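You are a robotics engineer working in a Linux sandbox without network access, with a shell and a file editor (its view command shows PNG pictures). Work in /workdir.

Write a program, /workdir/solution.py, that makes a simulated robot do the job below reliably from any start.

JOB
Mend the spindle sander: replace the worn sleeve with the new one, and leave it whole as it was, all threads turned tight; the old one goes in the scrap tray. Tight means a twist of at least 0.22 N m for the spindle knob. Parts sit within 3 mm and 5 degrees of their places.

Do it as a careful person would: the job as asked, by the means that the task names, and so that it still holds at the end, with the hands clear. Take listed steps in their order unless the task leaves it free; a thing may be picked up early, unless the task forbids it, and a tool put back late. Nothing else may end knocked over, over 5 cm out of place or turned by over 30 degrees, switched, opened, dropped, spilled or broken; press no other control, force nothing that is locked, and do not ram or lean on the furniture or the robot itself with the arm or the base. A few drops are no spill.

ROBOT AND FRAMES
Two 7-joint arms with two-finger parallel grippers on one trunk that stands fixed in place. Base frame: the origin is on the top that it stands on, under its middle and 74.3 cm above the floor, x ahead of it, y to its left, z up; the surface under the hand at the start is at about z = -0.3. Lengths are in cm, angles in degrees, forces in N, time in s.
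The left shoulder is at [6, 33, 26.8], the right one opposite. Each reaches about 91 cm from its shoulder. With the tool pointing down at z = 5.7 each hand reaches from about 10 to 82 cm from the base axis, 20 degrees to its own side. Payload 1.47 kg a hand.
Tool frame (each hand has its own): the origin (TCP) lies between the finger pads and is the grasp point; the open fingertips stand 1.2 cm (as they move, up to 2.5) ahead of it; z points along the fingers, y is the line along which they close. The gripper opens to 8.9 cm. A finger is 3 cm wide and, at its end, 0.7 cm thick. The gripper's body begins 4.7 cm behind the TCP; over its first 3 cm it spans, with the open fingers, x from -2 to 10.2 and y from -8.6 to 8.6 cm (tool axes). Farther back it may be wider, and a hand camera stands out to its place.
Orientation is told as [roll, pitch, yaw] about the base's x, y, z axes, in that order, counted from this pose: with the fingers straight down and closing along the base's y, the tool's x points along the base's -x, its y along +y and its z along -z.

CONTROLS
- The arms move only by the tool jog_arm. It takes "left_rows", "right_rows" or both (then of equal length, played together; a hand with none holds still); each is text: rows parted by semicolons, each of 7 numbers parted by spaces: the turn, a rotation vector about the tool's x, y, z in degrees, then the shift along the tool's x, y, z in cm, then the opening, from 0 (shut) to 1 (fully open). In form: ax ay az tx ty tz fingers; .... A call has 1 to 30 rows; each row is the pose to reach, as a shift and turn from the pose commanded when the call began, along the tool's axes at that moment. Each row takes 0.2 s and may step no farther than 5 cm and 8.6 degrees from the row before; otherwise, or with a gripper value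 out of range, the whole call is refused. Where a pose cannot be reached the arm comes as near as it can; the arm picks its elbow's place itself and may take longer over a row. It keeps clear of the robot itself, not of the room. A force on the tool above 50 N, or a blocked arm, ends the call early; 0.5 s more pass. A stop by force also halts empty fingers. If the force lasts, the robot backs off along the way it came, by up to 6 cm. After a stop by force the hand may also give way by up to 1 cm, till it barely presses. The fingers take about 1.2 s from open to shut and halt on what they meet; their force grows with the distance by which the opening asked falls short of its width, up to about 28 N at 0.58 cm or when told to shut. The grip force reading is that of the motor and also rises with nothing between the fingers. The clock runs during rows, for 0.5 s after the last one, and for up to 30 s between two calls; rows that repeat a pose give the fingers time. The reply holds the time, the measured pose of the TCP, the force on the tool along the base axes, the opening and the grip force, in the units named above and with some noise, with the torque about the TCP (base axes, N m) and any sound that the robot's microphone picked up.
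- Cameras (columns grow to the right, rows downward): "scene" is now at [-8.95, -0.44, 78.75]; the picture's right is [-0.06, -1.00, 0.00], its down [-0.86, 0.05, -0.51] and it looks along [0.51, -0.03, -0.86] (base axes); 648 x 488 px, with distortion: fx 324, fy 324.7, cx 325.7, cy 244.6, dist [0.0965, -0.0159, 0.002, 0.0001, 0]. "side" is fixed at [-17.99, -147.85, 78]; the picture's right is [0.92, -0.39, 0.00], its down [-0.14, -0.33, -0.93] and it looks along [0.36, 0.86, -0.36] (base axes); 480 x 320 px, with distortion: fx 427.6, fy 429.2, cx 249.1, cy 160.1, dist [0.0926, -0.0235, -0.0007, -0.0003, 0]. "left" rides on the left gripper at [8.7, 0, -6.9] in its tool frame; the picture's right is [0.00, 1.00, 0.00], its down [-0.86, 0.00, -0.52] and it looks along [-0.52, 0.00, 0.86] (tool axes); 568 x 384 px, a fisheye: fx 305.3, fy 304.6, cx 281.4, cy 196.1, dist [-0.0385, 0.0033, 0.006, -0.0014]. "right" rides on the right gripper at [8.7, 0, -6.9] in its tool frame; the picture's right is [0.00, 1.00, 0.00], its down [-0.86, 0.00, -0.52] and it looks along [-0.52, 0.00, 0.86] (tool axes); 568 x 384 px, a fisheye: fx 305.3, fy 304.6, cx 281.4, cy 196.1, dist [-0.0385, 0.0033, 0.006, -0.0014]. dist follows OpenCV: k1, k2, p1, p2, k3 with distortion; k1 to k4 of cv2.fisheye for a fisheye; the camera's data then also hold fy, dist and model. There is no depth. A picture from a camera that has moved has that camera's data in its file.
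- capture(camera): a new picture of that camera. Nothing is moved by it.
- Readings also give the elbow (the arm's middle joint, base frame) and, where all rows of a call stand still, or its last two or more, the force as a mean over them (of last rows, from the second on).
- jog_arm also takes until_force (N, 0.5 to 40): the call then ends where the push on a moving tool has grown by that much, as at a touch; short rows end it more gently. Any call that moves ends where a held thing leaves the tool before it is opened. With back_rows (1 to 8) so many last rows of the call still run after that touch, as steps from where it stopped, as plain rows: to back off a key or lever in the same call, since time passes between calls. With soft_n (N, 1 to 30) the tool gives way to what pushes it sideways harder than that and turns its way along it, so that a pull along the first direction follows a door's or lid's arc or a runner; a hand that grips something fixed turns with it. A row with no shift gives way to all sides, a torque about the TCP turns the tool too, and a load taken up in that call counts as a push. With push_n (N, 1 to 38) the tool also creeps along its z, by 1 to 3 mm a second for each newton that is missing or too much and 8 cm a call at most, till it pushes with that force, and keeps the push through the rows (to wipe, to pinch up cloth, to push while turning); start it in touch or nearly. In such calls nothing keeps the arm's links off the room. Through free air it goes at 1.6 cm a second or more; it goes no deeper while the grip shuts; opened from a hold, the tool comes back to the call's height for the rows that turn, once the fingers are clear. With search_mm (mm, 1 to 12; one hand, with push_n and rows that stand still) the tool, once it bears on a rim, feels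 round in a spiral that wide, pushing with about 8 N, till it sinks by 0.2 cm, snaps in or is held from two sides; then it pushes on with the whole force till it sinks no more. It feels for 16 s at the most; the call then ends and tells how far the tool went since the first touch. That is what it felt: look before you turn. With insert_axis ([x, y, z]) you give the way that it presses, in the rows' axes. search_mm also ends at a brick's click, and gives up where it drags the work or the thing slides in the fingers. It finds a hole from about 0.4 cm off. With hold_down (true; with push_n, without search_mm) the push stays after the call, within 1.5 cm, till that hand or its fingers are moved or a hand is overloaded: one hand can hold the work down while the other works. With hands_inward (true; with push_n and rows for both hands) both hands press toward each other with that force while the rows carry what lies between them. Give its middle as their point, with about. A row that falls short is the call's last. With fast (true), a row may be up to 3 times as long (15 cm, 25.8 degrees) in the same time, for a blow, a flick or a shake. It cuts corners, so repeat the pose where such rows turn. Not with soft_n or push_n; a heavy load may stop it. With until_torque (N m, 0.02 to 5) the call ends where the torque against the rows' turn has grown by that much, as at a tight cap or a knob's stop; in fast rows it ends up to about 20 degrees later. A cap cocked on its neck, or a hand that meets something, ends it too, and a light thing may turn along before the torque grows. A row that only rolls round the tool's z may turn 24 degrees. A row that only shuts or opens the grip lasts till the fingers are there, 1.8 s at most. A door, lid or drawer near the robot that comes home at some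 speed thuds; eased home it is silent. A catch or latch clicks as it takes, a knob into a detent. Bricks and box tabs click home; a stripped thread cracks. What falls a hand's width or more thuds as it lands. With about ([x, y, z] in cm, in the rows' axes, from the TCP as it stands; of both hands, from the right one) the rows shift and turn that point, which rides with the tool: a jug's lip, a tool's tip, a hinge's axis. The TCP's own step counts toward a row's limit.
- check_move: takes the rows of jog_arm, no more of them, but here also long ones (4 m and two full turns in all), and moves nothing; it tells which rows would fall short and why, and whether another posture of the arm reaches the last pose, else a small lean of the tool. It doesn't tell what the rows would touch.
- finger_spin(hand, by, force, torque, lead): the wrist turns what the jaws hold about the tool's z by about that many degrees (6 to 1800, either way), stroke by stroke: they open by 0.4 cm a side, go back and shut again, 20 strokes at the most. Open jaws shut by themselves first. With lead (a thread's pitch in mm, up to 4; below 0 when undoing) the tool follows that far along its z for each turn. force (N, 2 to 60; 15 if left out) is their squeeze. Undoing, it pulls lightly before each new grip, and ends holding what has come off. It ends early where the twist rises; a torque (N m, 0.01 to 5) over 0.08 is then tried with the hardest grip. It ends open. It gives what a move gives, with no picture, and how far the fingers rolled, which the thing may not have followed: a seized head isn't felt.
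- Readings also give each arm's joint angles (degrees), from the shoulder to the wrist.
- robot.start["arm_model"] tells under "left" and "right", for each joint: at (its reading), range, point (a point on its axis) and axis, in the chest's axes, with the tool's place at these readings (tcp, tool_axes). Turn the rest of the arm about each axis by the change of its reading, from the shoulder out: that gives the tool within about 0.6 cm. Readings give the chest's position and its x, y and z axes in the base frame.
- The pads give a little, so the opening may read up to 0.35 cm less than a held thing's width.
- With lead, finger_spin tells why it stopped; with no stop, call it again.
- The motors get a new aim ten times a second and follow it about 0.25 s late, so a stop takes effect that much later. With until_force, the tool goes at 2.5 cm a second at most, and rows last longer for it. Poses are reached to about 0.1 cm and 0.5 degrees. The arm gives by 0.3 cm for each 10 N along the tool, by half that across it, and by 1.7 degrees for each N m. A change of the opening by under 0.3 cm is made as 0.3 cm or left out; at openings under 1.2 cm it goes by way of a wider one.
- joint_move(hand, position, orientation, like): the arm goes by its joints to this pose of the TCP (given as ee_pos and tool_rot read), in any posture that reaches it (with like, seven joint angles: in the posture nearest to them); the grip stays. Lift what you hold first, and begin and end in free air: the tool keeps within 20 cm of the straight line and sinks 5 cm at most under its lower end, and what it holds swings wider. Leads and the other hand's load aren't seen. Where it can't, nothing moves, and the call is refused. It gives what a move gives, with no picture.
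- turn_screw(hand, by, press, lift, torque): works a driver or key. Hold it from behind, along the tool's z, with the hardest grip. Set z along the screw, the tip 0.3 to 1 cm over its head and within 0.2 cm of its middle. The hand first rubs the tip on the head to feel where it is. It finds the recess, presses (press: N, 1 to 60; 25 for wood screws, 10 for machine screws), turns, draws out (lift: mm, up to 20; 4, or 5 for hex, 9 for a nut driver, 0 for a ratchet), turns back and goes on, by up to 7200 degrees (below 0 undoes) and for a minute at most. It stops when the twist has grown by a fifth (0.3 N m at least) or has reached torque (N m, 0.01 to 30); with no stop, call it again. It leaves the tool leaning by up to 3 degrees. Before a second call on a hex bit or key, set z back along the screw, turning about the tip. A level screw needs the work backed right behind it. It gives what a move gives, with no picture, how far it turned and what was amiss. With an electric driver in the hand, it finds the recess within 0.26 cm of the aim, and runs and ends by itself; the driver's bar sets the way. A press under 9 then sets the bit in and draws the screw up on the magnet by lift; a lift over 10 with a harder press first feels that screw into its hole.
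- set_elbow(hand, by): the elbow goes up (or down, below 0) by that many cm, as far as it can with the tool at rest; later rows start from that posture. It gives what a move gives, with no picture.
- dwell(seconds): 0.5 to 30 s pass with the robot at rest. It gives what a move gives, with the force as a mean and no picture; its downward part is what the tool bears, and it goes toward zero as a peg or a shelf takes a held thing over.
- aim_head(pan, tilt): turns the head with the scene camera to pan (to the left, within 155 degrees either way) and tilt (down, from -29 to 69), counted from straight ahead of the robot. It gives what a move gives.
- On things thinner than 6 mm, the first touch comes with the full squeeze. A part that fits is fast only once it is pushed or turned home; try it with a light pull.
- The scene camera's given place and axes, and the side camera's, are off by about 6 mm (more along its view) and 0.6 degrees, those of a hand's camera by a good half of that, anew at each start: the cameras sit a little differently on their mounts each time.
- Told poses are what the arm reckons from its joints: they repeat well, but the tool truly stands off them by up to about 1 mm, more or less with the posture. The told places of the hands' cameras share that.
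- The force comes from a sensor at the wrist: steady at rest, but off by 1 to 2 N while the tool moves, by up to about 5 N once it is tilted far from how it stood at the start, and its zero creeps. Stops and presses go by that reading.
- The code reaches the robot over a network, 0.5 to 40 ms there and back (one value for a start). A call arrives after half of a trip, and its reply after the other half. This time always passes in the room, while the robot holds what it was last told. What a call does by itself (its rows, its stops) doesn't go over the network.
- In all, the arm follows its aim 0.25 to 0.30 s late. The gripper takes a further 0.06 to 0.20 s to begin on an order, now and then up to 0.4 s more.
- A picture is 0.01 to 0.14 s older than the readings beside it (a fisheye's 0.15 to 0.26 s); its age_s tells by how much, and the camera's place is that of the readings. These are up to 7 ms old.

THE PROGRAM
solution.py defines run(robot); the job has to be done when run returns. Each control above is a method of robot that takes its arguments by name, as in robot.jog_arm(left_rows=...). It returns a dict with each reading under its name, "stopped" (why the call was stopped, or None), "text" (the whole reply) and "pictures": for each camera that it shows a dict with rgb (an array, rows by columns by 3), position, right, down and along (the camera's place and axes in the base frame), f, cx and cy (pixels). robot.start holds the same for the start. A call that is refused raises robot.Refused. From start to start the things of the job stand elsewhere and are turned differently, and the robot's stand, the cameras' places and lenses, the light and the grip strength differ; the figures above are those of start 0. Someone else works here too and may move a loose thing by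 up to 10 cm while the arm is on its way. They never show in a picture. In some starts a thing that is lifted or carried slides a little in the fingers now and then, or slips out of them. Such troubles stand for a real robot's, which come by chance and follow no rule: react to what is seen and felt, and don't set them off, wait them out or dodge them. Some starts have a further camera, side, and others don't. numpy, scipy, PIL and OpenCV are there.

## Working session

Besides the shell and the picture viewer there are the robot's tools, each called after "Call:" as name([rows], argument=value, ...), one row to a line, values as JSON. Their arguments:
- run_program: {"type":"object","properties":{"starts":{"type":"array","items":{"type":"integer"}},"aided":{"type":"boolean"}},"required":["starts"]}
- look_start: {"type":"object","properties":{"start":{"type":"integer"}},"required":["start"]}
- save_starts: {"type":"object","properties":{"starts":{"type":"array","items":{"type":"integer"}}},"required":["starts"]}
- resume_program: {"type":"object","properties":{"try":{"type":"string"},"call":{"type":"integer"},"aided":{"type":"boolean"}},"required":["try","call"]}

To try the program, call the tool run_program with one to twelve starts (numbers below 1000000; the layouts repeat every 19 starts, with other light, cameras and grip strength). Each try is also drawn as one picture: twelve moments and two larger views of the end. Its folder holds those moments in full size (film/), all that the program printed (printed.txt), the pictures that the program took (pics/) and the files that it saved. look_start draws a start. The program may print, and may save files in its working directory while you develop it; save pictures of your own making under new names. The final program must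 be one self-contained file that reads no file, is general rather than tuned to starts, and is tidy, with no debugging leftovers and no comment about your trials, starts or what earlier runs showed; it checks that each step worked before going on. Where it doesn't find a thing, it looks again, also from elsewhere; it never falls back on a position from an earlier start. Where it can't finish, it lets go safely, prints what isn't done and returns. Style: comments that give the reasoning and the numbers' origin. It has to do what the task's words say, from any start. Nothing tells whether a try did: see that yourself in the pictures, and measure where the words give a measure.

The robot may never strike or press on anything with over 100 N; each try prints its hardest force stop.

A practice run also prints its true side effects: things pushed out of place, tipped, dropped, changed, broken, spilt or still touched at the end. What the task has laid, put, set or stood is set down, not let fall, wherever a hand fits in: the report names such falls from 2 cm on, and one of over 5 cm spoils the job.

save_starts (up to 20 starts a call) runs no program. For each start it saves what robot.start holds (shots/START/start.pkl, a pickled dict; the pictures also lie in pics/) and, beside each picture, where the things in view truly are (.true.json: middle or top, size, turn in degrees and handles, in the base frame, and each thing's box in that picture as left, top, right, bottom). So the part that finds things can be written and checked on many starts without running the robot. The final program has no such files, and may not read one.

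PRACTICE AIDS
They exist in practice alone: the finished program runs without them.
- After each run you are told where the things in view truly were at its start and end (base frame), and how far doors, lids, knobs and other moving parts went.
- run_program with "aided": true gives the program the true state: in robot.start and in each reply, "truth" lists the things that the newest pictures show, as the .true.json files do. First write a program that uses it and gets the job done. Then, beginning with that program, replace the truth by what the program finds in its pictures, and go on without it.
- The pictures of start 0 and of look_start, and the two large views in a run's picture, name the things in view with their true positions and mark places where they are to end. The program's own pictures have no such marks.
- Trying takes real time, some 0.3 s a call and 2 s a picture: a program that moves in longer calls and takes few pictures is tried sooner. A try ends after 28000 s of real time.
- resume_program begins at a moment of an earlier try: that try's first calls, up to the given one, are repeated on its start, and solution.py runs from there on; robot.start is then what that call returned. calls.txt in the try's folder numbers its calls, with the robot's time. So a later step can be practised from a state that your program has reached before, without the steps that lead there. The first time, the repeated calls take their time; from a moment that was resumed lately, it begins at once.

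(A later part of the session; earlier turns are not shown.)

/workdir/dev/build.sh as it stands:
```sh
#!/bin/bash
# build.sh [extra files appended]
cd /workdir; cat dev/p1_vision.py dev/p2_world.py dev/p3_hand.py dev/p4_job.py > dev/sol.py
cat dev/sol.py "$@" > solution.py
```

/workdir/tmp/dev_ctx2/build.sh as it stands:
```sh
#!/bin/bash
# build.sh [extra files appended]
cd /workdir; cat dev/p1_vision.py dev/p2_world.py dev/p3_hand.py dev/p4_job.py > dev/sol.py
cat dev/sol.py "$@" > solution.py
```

```bash
cd /workdir && cat dev/p1_vision.py
```

```text
"""Change the sleeve of a spindle sander.

The stack on the spindle is, from below: rubber drum with the sleeve round it, washer, star knob.
The left hand unscrews the knob and lays knob and washer aside. The right hand draws off the worn
sleeve and stands it in the scrap tray. The left hand slides the new one over the drum, puts washer
and knob back and tightens the knob.

Every part is found by fitting its outline to pictures of the hand's camera: before it is gripped,
again in the fingers, and once more after it is let go. Lengths are in cm, angles in degrees.
"""
from itertools import product

import cv2
import numpy as np
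from scipy import ndimage
from scipy.optimize import least_squares
from scipy.spatial.transform import Rotation

# Sizes of the things, measured in pictures rectified to their planes. Heights are over the bench.
PLATE_HALF = np.array([8.8, 9.8])   # the sander's steel table, front to back and side to side
PLATE_TOP = 4.6
RING_R, RING_TOP = 3.55, 4.7        # the red throat ring round the spindle
DRUM_TOP = 12.2
STUD_TOP = 13.8
KNOB_TOP = 15.6
PITCH = 0.125                       # an M8 right-hand thread
TRAY_HALF = np.array([6.8, 6.3])
TRAY_FLOOR, TRAY_RIM = 0.4, 4.0
# The loose parts have their origin at half their height.
SLEEVE_R, BORE_R, SLEEVE_HALF = 2.04, 1.88, 3.8
WASHER_R, WASHER_HALF = 2.36, 0.45
KNOB_R, LOBE_DEPTH, HUB_R, BRASS_R, KNOB_HALF = 1.94, 0.52, 0.92, 0.575, 1.25
KNOB_HEAD = (0.1, 1.22)             # lower and upper edge of the lobed head

TALLEST = 28.0                      # nothing on the bench is higher; the leaflets stand 26.5
WALL = 33.0                         # room behind the spindle: it is bolted down 38 or more from the wall
REACH = (20.5, 66.0)                # level distance from the shoulder at which a wrist works freely

# How far a pose may be off its guess: three shifts and three turns.
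ON_FLOOR = (0.4, 0.4, 0.02, 0.01, 0.01, 8.0)    # base axes: what lies on a floor can only slide
ON_SPINDLE = (0.02, 0.02, 0.02, 0.01, 0.01, 8.0)
TUMBLED = (0.7, 0.7, 0.7, 12.0, 12.0, 12.0)
SLID = (0.3, 0.05, 0.3, 0.01, 1.0, 4.0)         # tool axes: what is held can move along the pads

UP = np.array([0.0, 0.0, 1.0])


def turn(axis, degrees):
    return Rotation.from_euler(axis, degrees, degrees=True).as_matrix()


def unit(v):
    return v / (np.linalg.norm(v, axis=-1, keepdims=True) + 1e-12)


def bearing(v):
    return np.degrees(np.arctan2(v[1], v[0]))


def heading(degrees):
    return np.array([np.cos(np.radians(degrees)), np.sin(np.radians(degrees)), 0.0])


def wrap(degrees, period=360.0):
    return (degrees + period / 2) % period - period / 2


def apart(a, b):
    """Level distance between two points."""
    return np.hypot(a[0] - b[0], a[1] - b[1])


def ramp(x, zero, one):
    return np.clip((x - zero) / (one - zero), 0.0, 1.0)


# ------------------------------------------------------------------------------------ pictures

class View:
    """A picture with its camera. Colours are taken relative to the wood of the bench, which fills
    much of every picture and so cancels the camera's exposure and colour cast."""

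    def __init__(self, picture, mount=np.zeros(6)):
        self.picture = picture
        self.set_mount(mount)
        rgb = picture["rgb"].astype(np.float32)
        log = np.log(cv2.GaussianBlur(rgb, (0, 0), 1.0) + 10)   # the 10 calms the grain in the dark
        tone = np.dstack([log[..., 0] - log[..., 1], log[..., 1] - log[..., 2], log.mean(axis=2)])
        woody = (np.abs(tone[..., 0] - 0.15) < 0.25) & (np.abs(tone[..., 1] - 0.38) < 0.24)
        woody &= tone[..., 2] > np.percentile(tone[..., 2], 45)
        wood = np.median(tone[woody], axis=0) if woody.sum() > 500 else np.array([0.1, 0.25, 4.9])
        self.red, self.yellow, self.light = np.moveaxis(tone - wood, 2, 0).astype(np.float32)
        self.colour = cv2.GaussianBlur(rgb, (0, 0), 0.6) / np.exp(wood[2], dtype=np.float32)
        self.hidden = np.zeros(rgb.shape[:2], np.float32)       # 1 where something known is in the way
        self.masks = {}

    def set_mount(self, mount):
        """Correct the told camera pose by a shift and a rotation vector in the camera's axes."""
        told = np.column_stack([self.picture[k] for k in ("right", "down", "along")])
        self.eye = self.picture["position"] + told @ mount[:3]
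        self.axes = told @ Rotation.from_rotvec(mount[3:], degrees=True).as_matrix()

    def project(self, points):
        pic, k = self.picture, self.picture["dist"]
        q = (points - self.eye) @ self.axes
        depth = np.maximum(q[..., 2], 1e-3)
        x, y = q[..., 0] / depth, q[..., 1] / depth
        r = np.hypot(x, y) + 1e-9
        if pic["model"] == "fisheye":
            t = np.arctan(r)
            scale = t * (1 + t * t * np.polyval(k[3::-1], t * t)) / r
            u, v = x * scale, y * scale
        else:
            r2 = np.minimum(r * r, 4.0)     # beyond the picture's corners the polynomial folds back
            scale = 1 + r2 * (k[0] + r2 * (k[1] + r2 * k[4]))
            u = x * scale + 2 * k[2] * x * y + k[3] * (r2 + 2 * x * x)
            v = y * scale + k[2] * (r2 + 2 * y * y) + 2 * k[3] * x * y
        return np.stack([pic["f"] * u + pic["cx"], pic["fy"] * v + pic["cy"]], axis=-1)

    def sample(self, image, points, outside=0.0):
        """The image's values where the points appear."""
        pixels = np.moveaxis(self.project(points), -1, 0)[::-1]
        if image.ndim == 2:
            return ndimage.map_coordinates(image, pixels, order=1, cval=outside)
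        return np.stack([ndimage.map_coordinates(image[..., c], pixels, order=1, mode="nearest")
                         for c in range(3)], axis=-1)

    def shows(self, points):
        return self.sample(self.hidden, points, outside=1.0) < 0.5

    def hide(self, corners):
        cv2.fillConvexPoly(self.hidden, cv2.convexHull(self.project(corners).astype(np.int32)), 1.0)
        self.masks = {}

    def mask(self, name):
        """How well each pixel has a material's colour, from 0 to 1. The ramps lie between these
        (red, yellow, light) tones: wood (0, 0, 0), paper (-0.05, -0.13, 0), steel (-0.11, -0.24, 0.2),
        ring (0.6, -0.2, -0.7), new sleeve (0.75, 0.15, -1.2), worn sleeve (0.05, -0.2, -0.4 to -1.4),
        knob (-0.12, -0.24, -0.5 to -1.7), brass (0.1, 0.7, any), tray (-0.55, -0.7, -0.3)."""
        if name not in self.masks:
            red, yellow, light = self.red, self.yellow, self.light
            self.masks[name] = {
                "wood": lambda: (ramp(abs(red), 0.22, 0.14) * ramp(abs(yellow - 0.06), 0.14, 0.11)
                                 * ramp(light, -1.0, -0.8)),
                "steel": lambda: (ramp(yellow, -0.06, -0.17) * ramp(abs(red + 0.1), 0.25, 0.12)
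                                  * ramp(light, -1.2, -0.8)),
                "ring": lambda: ramp(red, 0.2, 0.45) * ramp(yellow, 0.02, -0.08),
                "new": lambda: ramp(red, 0.3, 0.55) * ramp(yellow, -0.14, -0.04),
                "worn": lambda: (ramp(light, -0.05, -0.25) * ramp(red, -0.08, -0.01) * ramp(red, 0.9, 0.75)
                                 * ramp(yellow - 0.2 * red + 0.15 * light, -0.1, -0.17)),
                "knob": lambda: (ramp(light + 2 * yellow, -0.5, -0.85) * ramp(light, -0.1, -0.35)
                                 * ramp(abs(red + 0.1), 0.25, 0.12)),
                "brass": lambda: ramp(yellow, 0.05, 0.3) * ramp(red, 0.45, 0.3),
                "hollow": lambda: ramp(light, -0.3, -1.5),
                "tray": lambda: ramp(red + yellow, -0.55, -0.9),
            }[name]() * (1 - self.hidden)
        return self.masks[name]


# -------------------------------------------------------------------------------------- shapes

# The mix of R, G and B that falls most surely from a material to what lies round it, and how much
# any change of colour counts: the washer mirrors its surroundings, the red sleeve stands in a red ring.
EDGE_MIX = {"ring": (1, -1, 0, 0), "new": (1, -1, 0, 0.4), "brass": (0.5, 0.5, -1, 0), "tray": (-1, 0, 1, 0),
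            "worn": (-0.3, -0.4, -0.3, 0.6), "knob": (-0.6, -0.4, 0, 0), "hollow": (-0.4, -0.4, -0.2, 0),
            "steel": (0, 0, 0, 1)}


def circle(radius, count=48):
    angle = (np.arange(count) + 0.5) * 2 * np.pi / count
    radius = radius(angle) if callable(radius) else radius
    return np.column_stack([radius * np.cos(angle), radius * np.sin(angle), np.zeros(count)])


def rectangle(half, per_side=14):
    corners = np.array([[1, 1, 0], [-1, 1, 0], [-1, -1, 0], [1, -1, 0], [1, 1, 0]]) * [*half, 0]
    part = np.linspace(0.08, 0.92, per_side)[:, None]
    return np.vstack([a + part * (b - a) for a, b in zip(corners, corners[1:])])


def edge(points, along, outward, eye, material):
    """Edge points, each with the direction in which the eye sees across the edge, outward."""
    across = unit(np.cross(along, points - eye))
    across *= np.where(np.sum(across * outward, axis=1) < 0, -1, 1)[:, None]
    return points, across, np.full(len(points), material, dtype=object)


def only(edges, keep):
    return tuple(column[keep] for column in edges)


def joined(edges):
    return tuple(np.concatenate(column) for column in zip(*edges))


def tangents(loop):
    return unit(np.roll(loop, -1, axis=0) - np.roll(loop, 1, axis=0))


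def face(loop, z, eye, material):
    along = tangents(loop)
    return edge(loop + z * UP, along, np.cross(along, UP), eye, material)


def prism(loop, low, high, eye, material, rims):
    """The edges of an upright prism. rims(end seen, wall seen) picks the stretches of its rims."""
    along = tangents(loop)
    outward = np.cross(along, UP)
    facing = np.sum(outward * (eye - loop), axis=1)
    edges = []
    for z, normal in ((low, -UP), (high, UP)):
        keep = rims((eye - z * UP) @ normal > 0, facing > 0)
        away = np.where(facing[:, None] > 0, normal, outward)
        edges.append(edge(loop[keep] + z * UP, along[keep], away[keep], eye, material))
    count = max(1, int((high - low) / 0.45))
    levels = (low + (np.arange(count) + 0.5) * (high - low) / count)[:, None] * UP
    for i in np.flatnonzero(facing * np.roll(facing, 1) < 0):
        share = facing[i] / (facing[i] - facing[i - 1])
        edges.append(edge(loop[i] + share * (loop[i - 1] - loop[i]) + levels, UP, outward[i], eye, material))
    return edges


def sleeve_shape(material):
    """The outer wall as far as it is seen, and the dark bore behind the near half of the pale rim."""
    def shape(eye):
        edges = prism(circle(SLEEVE_R), -SLEEVE_HALF, SLEEVE_HALF, eye, material, lambda end, wall: wall)
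        if abs(eye[2]) - SLEEVE_HALF > 0.25 * np.linalg.norm(eye):
            bore = face(circle(BORE_R), np.copysign(SLEEVE_HALF, eye[2]), eye, "hollow")
            edges.append(only(bore, bore[0][:, :2] @ unit(eye[:2]) > -0.6))
        return edges
    return shape


def washer_shape(eye):
    return prism(circle(WASHER_R, 64), -WASHER_HALF, WASHER_HALF, eye, "steel", np.logical_or)


def lobes(angle):
    return KNOB_R - LOBE_DEPTH * (1 - np.cos(5 * angle)) / 2


def knob_shape(eye):
    """Outline of the five-lobed head on its hub (a lobe points along x), and the brass insert."""
    edges = joined(prism(circle(lobes, 60), *KNOB_HEAD, eye, "knob", np.logical_xor)
                   + prism(circle(HUB_R, 24), -KNOB_HALF, KNOB_HEAD[0], eye, "knob", np.logical_xor))
    # Black on black shows nothing: keep an edge only if the ray just outside it misses the knob.
    points, across, _ = edges
    ray = (points + 0.1 * across)[:, None] + np.linspace(-3, 3, 25)[:, None] * unit(points - eye)[:, None]
    x, y, z = np.moveaxis(ray, 2, 0)
    hit = (abs(z) < KNOB_HALF) & (np.hypot(x, y) < np.where(z > KNOB_HEAD[0], lobes(np.arctan2(y, x)), HUB_R))
    brass = [face(circle(BRASS_R, 24), KNOB_HALF, eye, "brass")] if unit(eye)[2] > 0.35 else []
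    return [only(edges, ~hit.any(axis=1))] + brass


def ring_edge(eye):
    """The red ring as far as the stack doesn't cover it. The sander's origin is on the bench."""
    ring = face(circle(RING_R, 72), RING_TOP, eye, "ring")
    at_washer = ring[0] + (eye - ring[0]) * (DRUM_TOP - RING_TOP) / (eye[2] - RING_TOP)
    in_front = ring[0][:, :2] @ unit(eye[:2]) > -1.5
    return only(ring, in_front & (np.hypot(*at_washer[:, :2].T) > WASHER_R + 0.4))


def sander_shape(eye):
    return [ring_edge(eye), face(rectangle(PLATE_HALF), PLATE_TOP, eye, "steel")]


def spindle_marks(eye):
    """Two sharp circles on the spindle's axis, 11 cm apart in height."""
    return [ring_edge(eye), face(circle(BRASS_R, 36), KNOB_TOP, eye, "brass")]


def tray_shape(eye):
    return prism(rectangle(TRAY_HALF), 0.0, TRAY_RIM, eye, "tray", np.logical_xor)[:2]


# ------------------------------------------------------------------------------------- fitting

def outline(view, shape, rot, pos):
    """A shape's edges in its own axes, as this view would see them."""
    return joined(shape((view.eye - pos) @ rot))


def best_pose(views, shape, poses, shifts, band):
    """Of all poses, each with all shifts, the one that best has the shape's colour just inside
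    its outline (by band) and not just outside. Returns the score, from 0 to 1, and the pose."""
    best = (-np.inf, None, None)
    for rot, pos in poses:
        total, seen, count = np.zeros(len(shifts)), np.zeros(len(shifts)), 0
        for view in views:
            points, across, material = outline(view, shape, rot, pos)
            points, across = points @ rot.T + pos + shifts[:, None], across @ rot.T
            count += len(material)
            for name in set(material):
                at, step = points[:, material == name], band * across[material == name]
                shown = view.shows(at + step) & view.shows(at - step)
                fall = view.sample(view.mask(name), at - step) - view.sample(view.mask(name), at + step)
                if name == "steel":     # steel on steel shows only as a step in brightness
                    jump = view.sample(view.light, at - step) - view.sample(view.light, at + step)
                    fall = np.maximum(fall, ramp(abs(jump), 0.05, 0.25))
                total += (fall * shown).sum(axis=1)
                seen += shown.sum(axis=1)
        score = total / np.maximum(seen, 0.6 * count)
        if score.max() > best[0]:
            best = (score.max(), rot, pos + shifts[score.argmax()])
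    return best


def grid(reach, step, first=(1, 0, 0), second=(0, 1, 0)):
    steps = np.arange(-round(reach / step), round(reach / step) + 1) * step
    return (steps[:, None, None] * np.array(first) + steps[:, None] * np.array(second)).reshape(-1, 3)


def trace(view, shape, rot, pos, reach):
    """Seek the picture's edge across each edge point. Gives the points that have one, the planes
    through the camera in which they lie (in its axes), and how many points were in sight."""
    points, across, material = outline(view, shape, rot, pos)
    at, across = points @ rot.T + pos, across @ rot.T
    pixel = np.linalg.norm(at - view.eye, axis=1, keepdims=True) / view.picture["f"]
    half = int(max(2 * reach / pixel.mean(), 4)) + 2
    offsets = np.arange(-half, half + 1) * 0.5                  # in pixels
    along = unit(np.cross(across, at - view.eye)) * pixel
    lines = at[:, None] + offsets[:, None] * (across * pixel)[:, None]
    profile = np.mean([view.sample(view.colour, lines + s * along[:, None]) for s in (-1.2, 0, 1.2)], axis=0)
    fall = profile[:, :-4] - profile[:, 4:]
    mix = np.array([EDGE_MIX[name] for name in material], float)[:, None]
    change = np.hypot(fall.mean(axis=2), 1.5 * (fall[..., 0] - fall[..., 2]))
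    strength = np.maximum(np.sum(fall * mix[..., :3], axis=2), change * mix[..., 3])
    peak = strength[:, 1:-1].argmax(axis=1) + 1
    before, top, after = (strength[np.arange(len(peak)), peak + s] for s in (-1, 0, 1))
    offset = offsets[peak + 2] + 0.25 * (before - after) / np.minimum(before - 2 * top + after, -1e-9)
    shown = view.shows(at + 2 * pixel * across) & view.shows(at - 2 * pixel * across)
    # Grain makes steps of about 1 % of the wood's brightness; an edge has to stand out from that.
    good = shown & (top > 0.025) & (top >= before) & (top >= after)
    planes = unit(np.cross(along, at + offset[:, None] * pixel * across - view.eye)) @ view.axes
    return points[good], planes[good], max(shown.sum(), 0.5 * len(shown))


def fit(views, shape, pose_of, spread, reaches=(0.3, 0.15, 0.08)):
    """Refine pose_of(x) from x = 0 until the outline lies on the pictures' edges; spread says how
    far each unknown is expected from 0. Returns x and the share of the outline that is confirmed."""
    def misses(x):
        rot, pos = pose_of(x)
        return np.concatenate([
            np.sum(unit(points @ rot.T + pos - view.eye) @ view.axes * planes, axis=1) * view.picture["f"]
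            for view, (points, planes, _) in zip(views, traces)])

    def cost(x):
        miss = misses(x)    # in pixels; Cauchy's loss lets stray edges count for little
        return np.concatenate([np.sign(miss) * np.sqrt(np.log1p((miss / 0.7) ** 2)), x / spread])

    x = np.zeros(len(spread))
    for reach in reaches:
        traces = [trace(view, shape, *pose_of(x), reach) for view in views]
        x = least_squares(cost, x, x_scale=spread, xtol=1e-4, ftol=1e-5).x
    return x, np.sum(abs(misses(x)) < 1.2) / sum(count for _, _, count in traces)


def refine(views, shape, rot, pos, spread, frame=np.eye(3), reaches=(0.3, 0.15, 0.08)):
    """Fit a pose; spread holds three shifts and three turns in the given frame's axes."""
    def pose_of(x):
        return Rotation.from_rotvec(frame @ x[3:], degrees=True).as_matrix() @ rot, pos + frame @ x[:3]

    x, support = fit(views, shape, pose_of, np.array(spread), reaches)
    return (support, *pose_of(x))


def spots(view, material, z, size, middle, reach):
    """Places on the level z, within reach of middle, that have a patch of the material about
    size across with little of it round about; the likeliest first."""
    step = 0.5
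    places = grid(reach + size, step) + [middle[0], middle[1], z]
    side = int(np.sqrt(len(places)))
    plan = view.sample(view.mask(material), places).reshape(side, side)
    width = size / step
    score = cv2.GaussianBlur(plan, (0, 0), 0.25 * width) - cv2.GaussianBlur(plan, (0, 0), 0.6 * width)
    peaks = np.flatnonzero((score == ndimage.maximum_filter(score, int(width))) & (score > 0.1))
    peaks = [i for i in peaks[np.argsort(-score.ravel()[peaks])] if apart(places[i], middle) <= reach]
    return [places[i] for i in peaks[:12]]
```

```bash
cd /workdir && sed -n 110,230p dev/p2_world.py
```

```text
        behind = cv2.erode(cv2.dilate(behind, np.ones((3, 3))), np.ones((9, 9)))
        # The leaflets have wood printed on them, in patches of under 4 % of the picture.
        labels, _ = ndimage.label(behind)
        behind = behind * (np.bincount(labels.ravel())[labels] > 0.04 * labels.size) * (1 - view.hidden)
        for level in np.arange(0.0, TALLEST, 1.5):
            higher = self.filled > level
            empty = view.sample(behind, self.cells[higher] + (self.z + level) * UP) > 0.5
            self.filled[higher] = np.where(empty, level, self.filled[higher])

    def heights(self, without=None):
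        """How high each column is filled over the bench, leaving one part out."""
        # The camera can see under a leaning board from its side, so what adjoins it counts as tall.
        tall = ndimage.binary_dilation(self.filled == TALLEST, iterations=5, mask=self.filled > 0)
        heights = np.where(tall, TALLEST, self.filled)
        if without and without.pos is not None:
            heights[apart(np.moveaxis(self.cells, 2, 0), without.pos) < 4.5] = 0
        heights[self.sander.covers(self.cells) & (heights < PLATE_TOP)] = PLATE_TOP
        rim = self.tray.covers(self.cells) & ~self.tray.covers(self.cells, -1.0)
        heights[rim & (heights < TRAY_RIM)] = TRAY_RIM
        bodies = [part.body @ part.rot.T + part.pos for part in self.parts
                  if part is not without and part.pos is not None]
        if self.sander.pos is not None:
            bodies.append(circle(SLEEVE_R) + self.over_spindle(STUD_TOP))
        for body in bodies:
            shadow = np.zeros(heights.shape, np.uint8)
            corners = np.rint(body - self.cells[0, 0])[:, 1::-1].astype(np.int32)
            cv2.fillConvexPoly(shadow, cv2.convexHull(corners), 1)
            heights = np.maximum(heights, shadow * (body[:, 2].max() - self.z))
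        return heights

    def depth_gauge(self, without, spare):
        """A function that tells how deep points lie in something, with some cm to spare sideways."""
        tops = self.z + ndimage.maximum_filter(self.heights(without), 1 + 2 * spare)
        return lambda points: self.at(tops, points) - points[:, 2]

    def free_place(self, part, hands, shunned):
        """A bare place near the spindle with room for the gripper, in easy reach of the hands and
        outside the shunned circles (middle, radius)."""
        heights, cells = self.heights(part), np.moveaxis(self.cells, 2, 0)
        heights[cells[0] > self.sander.pos[0] + WALL] = TALLEST
        cost = apart(cells, self.sander.pos)
        cost += 20 * np.maximum(cost - 32, 0)   # farther out, the wood that was seen may not be the bench's
        for free, room in ((heights == 0, 9), (heights < TALLEST, 18)):     # for the fingers, for the camera
            clearance = ndimage.distance_transform_edt(np.pad(free, 1))[1:-1, 1:-1]
            cost -= 900 / room * np.minimum(clearance / room, 1)
        for hand in hands:
            cost += 10 * np.maximum(abs(apart(cells, hand.shoulder) - np.mean(REACH)) - 17, 0)
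        for middle, radius in shunned:
            cost += 5 * np.maximum(radius - apart(cells, middle), 0)
        return self.cells[np.unravel_index(cost.argmin(), cost.shape)] + self.z * UP

    def hide_stack(self, view):
        """The black drum, and what sits on it, could be taken for a loose part."""
        top = KNOB_TOP if self.knob.seated else STUD_TOP
        view.hide(self.sander.pos + solid((circle(SLEEVE_R), RING_TOP), (circle(WASHER_R), top)))

    def likely_places(self, view, thing, middle, reach, free_above=TALLEST - 1):
        """Patches of the thing's colour, as places on their floors. The leaflets show pictures of
        the parts, so a part's place counts only if it has been seen free above some height."""
        def on_level(z):
            height, size = thing.patch
            return [spot - height * UP for spot in spots(view, thing.material, z + height, size, middle, reach)]

        if thing not in self.parts:
            return on_level(self.z)
        self.hide_stack(view)
        free = ndimage.minimum_filter(self.filled, 5) <= free_above
        places = on_level(self.z) + on_level(self.z + PLATE_TOP)
        return [p for p in places if self.at(free, p) and p[0] > 0 and not self.past_wall(p[None])
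                and (self.sander.covers(p, 2) if p[2] > self.z + 1 else not self.sander.covers(p, -2))]

    def detect(self, view, thing, middle, reach):
        """The pose in which the thing is seen standing within reach of middle, or None."""
        places = self.likely_places(view, thing, middle, reach)
        if thing.pos is not None:
            places.append(np.array([*thing.pos[:2], self.floor(thing.pos) if thing in self.parts else self.z]))
        if thing is self.washer:    # on the steel table it makes no patch
            places += list(self.over_spindle(PLATE_TOP) + grid(5.5, 5.5))
        rots = [turn("z", h) for h in thing.headings]
        best = (thing.least_match, None)
        for place in places:
            if thing in self.parts:
                place = place + (thing.half + TRAY_FLOOR * self.tray.covers(place)) * UP
            match, *pose = self.match([view], thing, rots, place, max(2.5, thing.patch[1] / 3), ON_FLOOR)
            if match > best[0]:
                best = (match, pose)
            if best[0] > 1.3 * thing.least_match:
                break
        return best[1]

    def detect_tumbled(self, views, part, place):
        """The pose of a part that lies or leans anyhow near a place, or None. Its middle is about
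        where all views show its colour; from there every attitude is tried."""
        for view in views:
            self.hide_stack(view)
        cloud = grid(5, 0.5)[:, None] + np.arange(0, 10, 0.5)[:, None] * UP + [place[0], place[1], self.z]
        coloured = np.min([view.sample(view.mask(part.material), cloud) for view in views], axis=0)
        density = ndimage.gaussian_filter(coloured.reshape(21, 21, -1), 2.5, mode="constant")
        middle = cloud.reshape(-1, 3)[density.argmax()]
        fits = []
        for tilt in range(0, 91 if part.reversible else 181, 30):
            rots = [turn("z", toward) @ turn("y", tilt) @ turn("z", h)
                    for toward in range(0, 360, 15 if tilt % 180 else 360) for h in part.headings]
            fits.append(self.match(views, part, rots, middle, 1.0, TUMBLED))
        match, rot, pos = max(fits, key=lambda found: found[0])
        return (rot, pos) if match > 0.8 * part.least_match else None

    def match(self, views, thing, rots, pos, reach, spread):
        """Fit the thing near pos, coarse to fine. The match is colour score times outline support."""
        band = 2.2 * np.linalg.norm(pos - views[0].eye) / views[0].picture["f"]     # the blur is 2 pixels
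        coarse = max(band, 0.35)
        _, rot, pos = best_pose(views, thing.shape, [(rot, pos) for rot in rots], grid(reach, coarse), coarse)
        reaches = (1.5 * coarse, coarse, band / 2)
        support, rot, pos = refine(views, thing.shape, rot, pos, spread, reaches=reaches)
        # Only their colour tells the sleeves apart.
        alike = (self.worn, self.new) if thing in (self.worn, self.new) else (thing,)
        scores = {one: best_pose(views, one.shape, [(rot, pos)], np.zeros((1, 3)), band)[0] for one in alike}
        return support * scores[thing] * (scores[thing] == max(scores.values())), rot, pos
```

```bash
cd /workdir && dev/build.sh dev/harness.py && awk 'length>112' dev/sol.py | wc -l && python -m pyflakes dev/sol.py 2>&1 | head; tail -3 solution.py | cut -c1-100
```

```text
0
python3.13: No module named pyflakes
    try: _run(_Proxy(robot))
    except Exception: log(_tb.format_exc()); _p('CRASH',_tb.format_exc()[-100:])
    finally: _pk.dump(_PICS,open('log.pkl','wb')); np.save('heights.npy',_JOB[0].bench.heights()); l
```

Call:
run_program(starts=[100,101,102,103,104,105,106,109,111,115,118,126])

```text
start 100: the program ran to its end; ended at 503 s after 304 calls; force stops 0; side effects: none; picture: runs/039_start100/film.png
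truly, at the start (base frame, cm): new sleeve middle [25.2, 20.8, 3.2], turned -116.0 degrees; drum washer middle [34.5, -0.3, 12.0], turned -86.0 degrees; spindle knob middle [34.5, -0.5, 13.7], turned -86.0 degrees; worn sleeve middle [34.5, -0.3, 7.8], turned -86.0 degrees; scrap tray top [36.0, -22.3, -0.2], turned -86.0 degrees; leaflet middle [58.6, -19.1, 12.6], turned -81.0 degrees; scrap tray middle [36.0, -22.3, 1.4], turned -86.0 degrees; pale diagonal middle [33.4, 41.2, 1.3], turned -86.0 degrees; pale diagonal middle [37.9, 41.5, 1.3], turned -86.0 degrees; pale diagonal middle [28.9, 40.9, 1.3], turned -86.0 degrees; pale diagonal middle [42.4, 41.8, 1.3], turned -86.0 degrees; diagonal holder middle [35.7, 41.4, 0.2], turned -86.0 degrees
truly, at the end (base frame, cm): new sleeve middle [34.5, -0.3, 7.8], turned -132.0 degrees; drum washer middle [34.5, -0.3, 12.0], turned 2.0 degrees; spindle knob middle [34.6, -0.2, 13.7], turned 69.0 degrees; worn sleeve middle [36.0, -22.4, 3.6], turned -89.0 degrees; scrap tray top [36.0, -22.3, -0.2], turned -86.0 degrees; scrap tray middle [36.0, -22.3, 1.4], turned -86.0 degrees; leaflet middle [58.6, -19.1, 12.6], turned -81.0 degrees
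The sander has its new sleeve and the knob is tight; the worn sleeve i

start 101: the program ran to its end; ended at 514 s after 309 calls; force stops 0; side effects: none; picture: runs/039_start101/film.png
truly, at the start (base frame, cm): new sleeve middle [43.1, 21.3, 2.8], turned -65.0 degrees; drum washer middle [28.0, 9.8, 11.7], turned -89.0 degrees; spindle knob middle [28.0, 9.6, 13.4], turned -89.0 degrees; worn sleeve middle [28.0, 9.8, 7.4], turned -89.0 degrees; scrap tray top [28.4, -12.2, -0.6], turned -89.0 degrees; leaflet middle [54.3, -16.4, 12.3], turned -84.0 degrees; pale diagonal middle [38.0, 51.5, 0.9], turned -89.0 degrees; pale diagonal middle [33.5, 51.4, 0.9], turned -89.0 degrees; pale diagonal middle [29.0, 51.3, 0.9], turned -89.0 degrees; diagonal holder middle [31.2, 51.4, -0.2], turned -89.0 degrees; scrap tray middle [28.4, -12.2, 1.0], turned -89.0 degrees; pale diagonal middle [24.5, 51.2, 0.9], turned -89.0 degrees
truly, at the end (base frame, cm): new sleeve middle [28.0, 9.8, 7.4], turned -66.0 degrees; drum washer middle [28.0, 9.8, 11.7], turned -166.0 degrees; spindle knob middle [28.1, 9.9, 13.4], turned 33.0 degrees; worn sleeve middle [28.6, -12.1, 3.2], turned -89.0 degrees; scrap tray top [28.4, -12.2, -0.6], turned -89.0 degrees; scrap tray middle [28.4, -12.2, 1.0], turned -89.0 degrees; leaflet middle [54.3, -16.4, 12.3], turned -84.0 degrees
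The sander has its new sleeve and the knob is tight; the worn sleeve i

start 102: the program ran to its end; ended at 510 s after 307 calls; force stops 0; side effects: none; picture: runs/039_start102/film.png
truly, at the start (base frame, cm): new sleeve middle [20.6, 17.7, 2.8], turned -16.0 degrees; drum washer middle [32.2, 0.0, 11.7], turned -87.0 degrees; spindle knob middle [32.2, -0.1, 13.4], turned -87.0 degrees; worn sleeve middle [32.2, 0.0, 7.4], turned -87.0 degrees; scrap tray top [33.2, -22.0, -0.6], turned -87.0 degrees; pale diagonal middle [41.2, 41.9, 0.9], turned -87.0 degrees; pale diagonal middle [36.7, 41.7, 0.9], turned -87.0 degrees; pale diagonal middle [32.2, 41.5, 0.9], turned -87.0 degrees; diagonal holder middle [34.4, 41.6, -0.2], turned -87.0 degrees; leaflet middle [57.4, -12.5, 12.3], turned -84.0 degrees; pale diagonal middle [27.7, 41.3, 0.9], turned -87.0 degrees; scrap tray middle [33.2, -22.0, 1.0], turned -87.0 degrees
truly, at the end (base frame, cm): new sleeve middle [32.2, 0.0, 7.4], turned -16.0 degrees; drum washer middle [32.3, 0.1, 11.7], turned -120.0 degrees; spindle knob middle [32.4, 0.1, 13.4], turned 33.0 degrees; worn sleeve middle [33.4, -22.1, 3.2], turned -103.0 degrees; scrap tray top [33.2, -22.0, -0.6], turned -87.0 degrees; leaflet middle [57.4, -12.5, 12.3], turned -84.0 degrees; scrap tray middle [33.2, -22.0, 1.0], turned -87.0 degrees
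The sander has its new sleeve and the knob is tight; the worn sleeve i

start 103: the program ran to its end; ended at 455 s after 276 calls; force stops 0; side effects: none; picture: runs/039_start103/film.png
truly, at the start (base frame, cm): new sleeve middle [44.4, 21.7, 3.4], turned -131.0 degrees; drum washer middle [22.9, 9.4, 12.2], turned -91.0 degrees; spindle knob middle [22.9, 9.2, 13.9], turned -91.0 degrees; worn sleeve middle [22.9, 9.4, 8.0], turned -91.0 degrees; scrap tray top [22.5, -12.6, 0.0], turned -91.0 degrees; leaflet middle [48.3, -8.3, 12.8], turned -83.0 degrees; scrap tray middle [22.5, -12.6, 1.6], turned -91.0 degrees
truly, at the end (base frame, cm): rubber drum middle [22.9, 9.3, 7.9], turned -91.0 degrees; new sleeve middle [22.9, 9.3, 8.0], turned -131.0 degrees; drum washer middle [50.7, 36.4, 0.0], turned -107.0 degrees; spindle knob middle [32.0, 28.1, 0.8], turned 126.0 degrees; worn sleeve middle [22.3, -12.8, 3.8], turned -121.0 degrees; scrap tray top [22.5, -12.6, 0.0], turned -91.0 degrees; pale diagonal middle [29.9, 50.7, 1.5], turned -91.0 degrees; pale diagonal middle [34.4, 50.7, 1.5], turned -91.0 degrees; pale diagonal middle [25.4, 50.8, 1.5], turned -91.0 degrees; leaflet middle [54.8, 66.8, 12.8], turned -91.0 degrees; diagonal holder middle [27.6, 50.8, 0.4], turned -91.0 degrees; pale diagonal middle [20.9, 50.9, 1.5], turned -91.0 degrees
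washer not where it was seen
Trouble: no hand can get at the washer
Trouble: no hand can get at the washer
Trouble: no hand can get at the washer
Trouble: no hand can get at the washer
Trouble: no hand can get at the washer
Trouble: no hand can get at the washer
Trouble: no hand can get at the washer
Not done: put back the washer; screw the knob tight.

start 104: the program ran to its end; ended at 503 s after 305 calls; force stops 0; side effects: none; picture: runs/039_start104/film.png
truly, at the start (base frame, cm): new sleeve middle [27.1, 20.2, 3.0], turned -10.0 degrees; drum washer middle [26.7, 4.7, 11.8], turned -97.0 degrees; spindle knob middle [26.7, 4.6, 13.5], turned -97.0 degrees; worn sleeve middle [26.7, 4.7, 7.6], turned -97.0 degrees; scrap tray top [24.1, -17.1, -0.4], turned -97.0 degrees; leaflet middle [47.5, -16.4, 12.4], turned -103.0 degrees; scrap tray middle [24.1, -17.1, 1.2], turned -97.0 degrees
truly, at the end (base frame, cm): new sleeve middle [26.7, 4.7, 7.6], turned -11.0 degrees; drum washer middle [26.7, 4.7, 11.8], turned -100.0 degrees; spindle knob middle [26.9, 4.8, 13.5], turned 26.0 degrees; worn sleeve middle [24.3, -17.3, 3.4], turned -92.0 degrees; scrap tray top [24.1, -17.1, -0.4], turned -97.0 degrees; scrap tray middle [24.1, -17.1, 1.2], turned -97.0 degrees; leaflet middle [47.5, -16.4, 12.4], turned -103.0 degrees
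The sander has its new sleeve and the knob is tight; the worn sleeve i

start 105: the program ran to its end; ended at 515 s after 308 calls; force stops 0; side effects: none; picture: runs/039_start105/film.png
truly, at the start (base frame, cm): new sleeve middle [35.3, 30.2, 3.1], turned 118.0 degrees; drum washer middle [33.0, 13.1, 11.9], turned -89.0 degrees; spindle knob middle [33.0, 13.0, 13.6], turned -89.0 degrees; worn sleeve middle [33.0, 13.1, 7.7], turned -89.0 degrees; scrap tray top [33.5, -8.8, -0.3], turned -89.0 degrees; leaflet middle [60.3, -7.5, 12.5], turned -85.0 degrees; scrap tray middle [33.5, -8.8, 1.3], turned -89.0 degrees
truly, at the end (base frame, cm): new sleeve middle [33.0, 13.1, 7.7], turned 91.0 degrees; drum washer middle [32.9, 13.2, 11.9], turned -113.0 degrees; spindle knob middle [32.9, 13.3, 13.6], turned 118.0 degrees; worn sleeve middle [33.7, -8.6, 3.5], turned -89.0 degrees; scrap tray top [33.5, -8.8, -0.3], turned -89.0 degrees; scrap tray middle [33.5, -8.8, 1.3], turned -89.0 degrees; leaflet middle [60.3, -7.5, 12.5], turned -85.0 degrees
The sander has its new sleeve and the knob is tight; the worn sleeve i

start 106: the program ran to its end; ended at 544 s after 329 calls; force stops 0; side effects: none; picture: runs/039_start106/film.png
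truly, at the start (base frame, cm): new sleeve middle [21.5, 20.9, 3.7], turned 107.0 degrees; drum washer middle [28.2, 4.7, 12.6], turned -91.0 degrees; spindle knob middle [28.2, 4.6, 14.3], turned -91.0 degrees; worn sleeve middle [28.2, 4.7, 8.3], turned -91.0 degrees; scrap tray top [27.7, -17.2, 0.3], turned -91.0 degrees; leaflet middle [55.1, -12.8, 13.2], turned -86.0 degrees; scrap tray middle [27.7, -17.2, 1.9], turned -91.0 degrees; pale diagonal middle [39.9, 46.0, 1.8], turned -91.0 degrees; pale diagonal middle [35.4, 46.1, 1.8], turned -91.0 degrees; pale diagonal middle [30.9, 46.2, 1.8], turned -91.0 degrees; diagonal holder middle [33.1, 46.2, 0.7], turned -91.0 degrees; pale diagonal middle [26.4, 46.3, 1.8], turned -91.0 degrees
truly, at the end (base frame, cm): new sleeve middle [28.2, 4.7, 8.3], turned 61.0 degrees; drum washer middle [28.2, 4.7, 12.6], turned -108.0 degrees; spindle knob middle [28.1, 4.8, 14.3], turned 175.0 degrees; worn sleeve middle [27.9, -17.4, 4.1], turned -147.0 degrees; scrap tray top [27.8, -17.2, 0.3], turned -91.0 degrees; scrap tray middle [27.8, -17.2, 1.9], turned -91.0 degrees; leaflet middle [55.1, -12.8, 13.2], turned -86.0 degrees
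The sander has its new sleeve and the knob is tight; the worn sleeve i

start 109: the program ran to its end; ended at 534 s after 328 calls; force stops 0; side effects: none; picture: runs/039_start109/film.png
truly, at the start (base frame, cm): new sleeve middle [20.8, 20.3, 3.3], turned -68.0 degrees; drum washer middle [24.0, -0.3, 12.2], turned -91.0 degrees; spindle knob middle [24.0, -0.4, 13.9], turned -91.0 degrees; worn sleeve middle [24.0, -0.3, 7.9], turned -91.0 degrees; scrap tray top [23.7, -22.3, -0.1], turned -91.0 degrees; leaflet middle [48.6, -24.0, 12.8], turned -100.0 degrees; scrap tray middle [23.7, -22.3, 1.5], turned -91.0 degrees; pale diagonal middle [35.1, 41.1, 1.4], turned -91.0 degrees; pale diagonal middle [30.6, 41.2, 1.4], turned -91.0 degrees; pale diagonal middle [26.1, 41.2, 1.4], turned -91.0 degrees
truly, at the end (base frame, cm): new sleeve middle [23.9, -0.3, 7.9], turned -69.0 degrees; drum washer middle [23.9, -0.2, 12.2], turned -62.0 degrees; spindle knob middle [23.8, -0.3, 13.9], turned 169.0 degrees; worn sleeve middle [23.7, -22.5, 3.7], turned -91.0 degrees; scrap tray top [23.7, -22.3, -0.1], turned -91.0 degrees; scrap tray middle [23.7, -22.3, 1.5], turned -91.0 degrees; leaflet middle [48.6, -24.0, 12.8], turned -100.0 degrees
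The sander has its new sleeve and the knob is tight; the worn sleeve i

start 111: the program ran to its end; ended at 509 s after 307 calls; force stops 0; side effects: none; picture: runs/039_start111/film.png
truly, at the start (base frame, cm): new sleeve middle [36.6, 5.0, 3.7], turned 69.0 degrees; drum washer middle [26.7, -7.3, 12.5], turned -93.0 degrees; spindle knob middle [26.7, -7.5, 14.2], turned -93.0 degrees; worn sleeve middle [26.7, -7.3, 8.3], turned -93.0 degrees; scrap tray top [25.7, -29.3, 0.3], turned -93.0 degrees; leaflet middle [46.2, -36.2, 13.1], turned -96.0 degrees; scrap tray middle [25.7, -29.3, 1.9], turned -93.0 degrees; pale diagonal middle [39.4, 33.6, 1.8], turned -93.0 degrees; pale diagonal middle [34.9, 33.8, 1.8], turned -93.0 degrees; pale diagonal middle [30.4, 34.0, 1.8], turned -93.0 degrees; diagonal holder middle [32.6, 33.9, 0.7], turned -93.0 degrees; pale diagonal middle [25.9, 34.2, 1.8], turned -93.0 degrees
truly, at the end (base frame, cm): new sleeve middle [26.7, -7.4, 8.3], turned 68.0 degrees; drum washer middle [26.7, -7.4, 12.5], turned -35.0 degrees; spindle knob middle [26.6, -7.2, 14.2], turned 131.0 degrees; worn sleeve middle [25.7, -29.1, 4.1], turned -77.0 degrees; scrap tray top [25.7, -29.3, 0.3], turned -93.0 degrees; scrap tray middle [25.7, -29.3, 1.9], turned -93.0 degrees; leaflet middle [46.2, -36.2, 13.1], turned -96.0 degrees
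The sander has its new sleeve and the knob is tight; the worn sleeve i

start 115: the program ran to its end; ended at 591 s after 370 calls; force stops 0; side effects: none; picture: runs/039_start115/film.png
truly, at the start (base frame, cm): new sleeve middle [17.1, 27.2, 3.8], turned -20.0 degrees; drum washer middle [22.2, 4.1, 12.6], turned -87.0 degrees; spindle knob middle [22.2, 4.0, 14.3], turned -87.0 degrees; worn sleeve middle [22.2, 4.1, 8.4], turned -87.0 degrees; scrap tray top [23.2, -17.8, 0.4], turned -87.0 degrees; leaflet middle [43.6, -21.1, 13.2], turned -85.0 degrees; scrap tray middle [23.2, -17.8, 2.0], turned -87.0 degrees
truly, at the end (base frame, cm): new sleeve middle [22.2, 4.2, 8.4], turned -76.0 degrees; drum washer middle [22.2, 4.2, 12.6], turned -116.0 degrees; spindle knob middle [22.3, 4.2, 14.3], turned 33.0 degrees; worn sleeve middle [23.4, -18.0, 4.2], turned -103.0 degrees; scrap tray top [23.2, -17.8, 0.4], turned -87.0 degrees; scrap tray middle [23.2, -17.8, 2.0], turned -87.0 degrees; leaflet middle [43.6, -21.1, 13.2], turned -85.0 degrees
The sander has its new sleeve and the knob is tight; the worn sleeve i

start 118: the program ran to its end; ended at 524 s after 309 calls; force stops 0; side effects: none; picture: runs/039_start118/film.png
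truly, at the start (base frame, cm): new sleeve middle [40.3, 11.1, 3.0], turned 23.0 degrees; drum washer middle [25.8, 0.9, 11.9], turned -97.0 degrees; spindle knob middle [25.8, 0.8, 13.6], turned -97.0 degrees; worn sleeve middle [25.8, 0.9, 7.6], turned -97.0 degrees; scrap tray top [23.1, -20.9, -0.4], turned -97.0 degrees; leaflet middle [45.8, -28.0, 12.5], turned -100.0 degrees; scrap tray middle [23.1, -20.9, 1.2], turned -97.0 degrees
truly, at the end (base frame, cm): new sleeve middle [25.8, 0.9, 7.6], turned 8.0 degrees; drum washer middle [25.8, 0.9, 11.9], turned -130.0 degrees; spindle knob middle [25.9, 1.0, 13.6], turned 63.0 degrees; worn sleeve middle [23.3, -20.9, 3.4], turned -97.0 degrees; scrap tray top [23.1, -20.9, -0.4], turned -97.0 degrees; scrap tray middle [23.1, -20.9, 1.2], turned -97.0 degrees; leaflet middle [45.8, -28.0, 12.5], turned -100.0 degrees
The sander has its new sleeve and the knob is tight; the worn sleeve i

start 126: the program ran to its end; ended at 540 s after 325 calls; force stops 0; side effects: none; picture: runs/039_start126/film.png
truly, at the start (base frame, cm): new sleeve middle [17.4, 20.1, 2.8], turned -30.0 degrees; drum washer middle [24.7, 0.3, 11.7], turned -85.0 degrees; spindle knob middle [24.7, 0.2, 13.4], turned -85.0 degrees; worn sleeve middle [24.7, 0.3, 7.4], turned -85.0 degrees; scrap tray top [26.5, -21.6, -0.6], turned -85.0 degrees; leaflet middle [49.2, -18.2, 12.3], turned -76.0 degrees; scrap tray middle [26.5, -21.6, 1.0], turned -85.0 degrees
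truly, at the end (base frame, cm): new sleeve middle [24.7, 0.3, 7.4], turned -34.0 degrees; drum washer middle [24.6, 0.3, 11.7], turned -85.0 degrees; spindle knob middle [24.5, 0.3, 13.4], turned 170.0 degrees; worn sleeve middle [26.4, -21.6, 3.2], turned -86.0 degrees; scrap tray top [26.5, -21.6, -0.6], turned -85.0 degrees; scrap tray middle [26.5, -21.6, 1.0], turned -85.0 degrees; leaflet middle [49.2, -18.2, 12.3], turned -76.0 degrees
The sander has its new sleeve and the knob is tight; the worn sleeve i
```

```bash
cd /workdir && grep -n "^take_off washer" -A40 runs/039_start103/log.txt | cut -c1-200 | grep -v "jog" | head -24; echo ...; grep -n "^put_on washer" -A45 runs/039_start103/log.txt | cut -c1-220 | head -60
```

```text
130:take_off washer
131-  locate washer seated=True sup=([], 0) z=12.20 yaw=0
132-pick washer
133-  choose left [22.9, 9.3, 13.4, 180.0, 0.0]
137-  grip washer sup=([], 0) in=[-0.03, -0.02, 1.09]
139-  choose left [42.0, 33.0, 1.1, 165.0, 0.0]
141-set_down 
146-find washer
148-    146 pic#15 left
149-  sight washer True match=([0.85], 1) pos=[42.02, 32.9, 0.06] tilt=0.0 
151-    148 set l {'hand': 'left', 'by': 30} t=245.4 p=[30.45, 62.08, 36.01] r=[0.2, 0.1, -130.1] f=[0.1, 0.1, 0.3] mz=-0.01 o=6.16 g=0.1 q3,7=-9,2  
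152-scrap worn sleeve
153-find scrap tray
156-    153 pic#16 right
157-  sight scrap tray True match=([0.45], 1) pos=[22.37, -12.76, -0.37] tilt=0.0 
158-  locate worn sleeve seated=True sup=([], 0) z=4.60 yaw=0
159-pick worn sleeve 
160-  choose right [22.9, 9.4, 11.2, 270.0, 0.0]
164-  grip worn sleeve sup=([], 0) in=[0.01, 0.03, 3.21]
165-draw_off worn sleeve
167-    160 pic#17 right
168-  check_load worn sleeve sup=([1.0], 1) in=[0.04, -0.01, 3.3] tilt=0.3 foot=[-0.0, 0.03, 16.75] 
170-  choose right [22.3, -12.8, 7.1, 240.0, 0.0]
...
219:put_on washer
220-find washer
221-    209 jog l  t=350.7 p=[42.0, 32.94, 17.6] r=[0.1, 0.1, 179.9] f=[-0.2, 0.6, 0.7] mz=-0.01 o=5.45 g=0.0 q3,7=6,-2  
222-    211 pic#25 left
223-  sight washer True match=([0.85], 1) pos=[42.0, 32.92, 0.06] tilt=0.0 
224-  locate washer seated=False sup=([], 0) z=0.01 yaw=-0
225-pick washer 
226-  choose left [42.0, 32.9, 1.9, 179.9, 0.0]
227-    213 jog l  t=353.6 p=[41.96, 32.91, 16.47] r=[0.1, 0.0, 179.8] f=[-0.1, 0.5, 0.4] mz=0.0 o=6.23 g=0.1 q3,7=6,-2  
228-    214 jog l {'until_force': 4} t=357.2 p=[41.99, 32.95, 9.23] r=[0.1, 0.0, 179.8] f=[0.0, 0.3, 0.8] mz=0.0 o=6.23 g=0.0 q3,7=6,-1  
229-    215 jog l {'until_force': 4} t=360.7 p=[41.98, 32.91, 1.95] r=[0.1, 0.1, 179.8] f=[0.0, 0.3, 0.6] mz=-0.01 o=6.23 g=0.1 q3,7=6,1  
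230-    217 pic#26 left
231-PRINT Trouble: the washer is no longer where it was seen
232:put_on washer
233-find washer
234-    219 jog l  t=364.2 p=[42.01, 32.93, 17.6] r=[0.1, 0.1, 179.8] f=[0.1, 0.6, 0.6] mz=0.0 o=6.23 g=0.2 q3,7=6,-2  
235-    221 pic#27 left
236-  sight washer True match=([1.0], 1) pos=[50.63, 36.36, 0.07] tilt=0.0 
237-    223 jog l  t=368.8 p=[45.62, 35.98, 17.62] r=[0.0, 0.1, 94.2] f=[-0.3, 0.4, 0.6] mz=-0.01 o=6.23 g=0.0 q3,7=-6,-89  
238-    225 pic#28 left
239-  sight washer True match=([0.7], 1) pos=[50.69, 36.4, 0.06] tilt=0.0 
240-  locate washer seated=False sup=([], 0) z=0.01 yaw=-0
241-pick washer 
242-  choose left False
243-    226 jog l  t=374.2 p=[30.42, 62.09, 36.03] r=[0.0, 0.0, 139.8] f=[0.0, 0.5, 0.6] mz=-0.01 o=6.23 g=0.1 q3,7=-23,-83  
244-    227 set l {'hand': 'left', 'by': 30} t=375.1 p=[30.41, 62.08, 35.98] r=[0.1, 0.0, 139.8] f=[0.1, 0.5, 0.7] mz=0.0 o=6.23 g=0.1 q3,7=-23,-83  
245-  choose right False
246-PRINT Trouble: no hand can get at the washer
247-    228 jog r  t=376.7 p=[30.45, -62.13, 35.99] r=[0.1, 0.0, 130.1] f=[-0.5, 0.0, 0.0] mz=0.0 o=5.57 g=0.1 q3,7=-33,12  
248-    229 set r {'hand': 'right', 'by': 30} t=377.8 p=[30.46, -62.09, 36.02] r=[0.1, 0.1, 130.1] f=[-0.4, 0.1, 0.2] mz=-0.01 o=5.57 g=0.0 q3,7=-22,7  
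249:put_on washer
250-find washer
251-    231 jog l  t=382.3 p=[45.78, 36.1, 17.58] r=[-0.1, -0.2, 104.4] f=[-0.3, 0.3, 0.7] mz=-0.01 o=6.23 g=0.1 q3,7=-3,-79  
252-    233 pic#29 left
253-  sight washer True match=([0.75], 1) pos=[50.7, 36.39, 0.06] tilt=0.0 
254-  locate washer seated=False sup=([], 0) z=0.01 yaw=-0
255-pick washer 
256-  choose left False
257-    234 jog l  t=387.6 p=[30.39, 62.09, 36.09] r=[0.0, 0.0, 150.0] f=[0.0, 0.5, 0.5] mz=-0.01 o=6.23 g=0.1 q3,7=-23,-72  
258-    235 set l {'hand': 'left', 'by': 30} t=388.5 p=[30.43, 62.08, 36.05] r=[0.1, 0.0, 149.9] f=[-0.1, 0.6, 0.5] mz=-0.01 o=6.23 g=0.0 q3,7=-23,-72  
259-  choose right False
260-PRINT Trouble: no hand can get at the washer
261-    236 jog r  t=390.1 p=[30.46, -62.1, 36.03] r=[0.1, 0.1, 130.1] f=[-0.4, 0.0, 0.2] mz=-0.01 o=5.57 g=0.1 q3,7=-22,7  
262-    237 set r {'hand': 'right', 'by': 30} t=390.9 p=[30.46, -62.1, 36.03] r=[0.1, 0.1, 130.1] f=[-0.3, 0.2, 0.1] mz=-0.01 o=5.57 g=0.0 q3,7=-22,7  
263:put_on washer
264-find washer
265-    239 jog l  t=395.5 p=[45.81, 36.19, 17.51] r=[-0.2, 0.0, 104.5] f=[-0.2, 0.6, 0.5] mz=0.0 o=6.23 g=0.1 q3,7=-5,-79  
266-    241 pic#30 left
267-  sight washer True match=([0.76], 1) pos=[50.7, 36.41, 0.06] tilt=0.0 
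268-  locate washer seated=False sup=([], 0) z=0.01 yaw=0
269-pick washer 
270-  choose left False
271-    242 jog l  t=400.8 p=[30.33, 62.08, 36.06] r=[-0.2, 0.2, 150.2] f=[-0.3, 0.3, 0.6] mz=-0.01 o=6.23 g=0.0 q3,7=-22,-72  
272-    243 set l {'hand': 'left', 'by': 30} t=401.7 p=[30.36, 62.06, 36.03] r=[-0.2, 0.1, 150.1] f=[-0.2, 0.3, 0.7] mz=-0.01 o=6.23 g=0.0 q3,7=-22,-72  
273-  choose right False
274-PRINT Trouble: no hand can get at the washer
275-    244 jog r  t=403.2 p=[30.37, -62.12, 35.9] r=[-0.2, -0.4, 130.1] f=[-0.4, 0.2, 0.3] mz=-0.01 o=5.57 g=0.0 q3,7=-22,7  
276-    245 set r {'hand': 'right', 'by': 30} t=404.1 p=[30.38, -62.11, 35.91] r=[-0.2, -0.3, 130.1] f=[-0.3, 0.2, 0.2] mz=-0.01 o=5.57 g=0.2 q3,7=-22,7  
277:put_on washer
278-find washer
```

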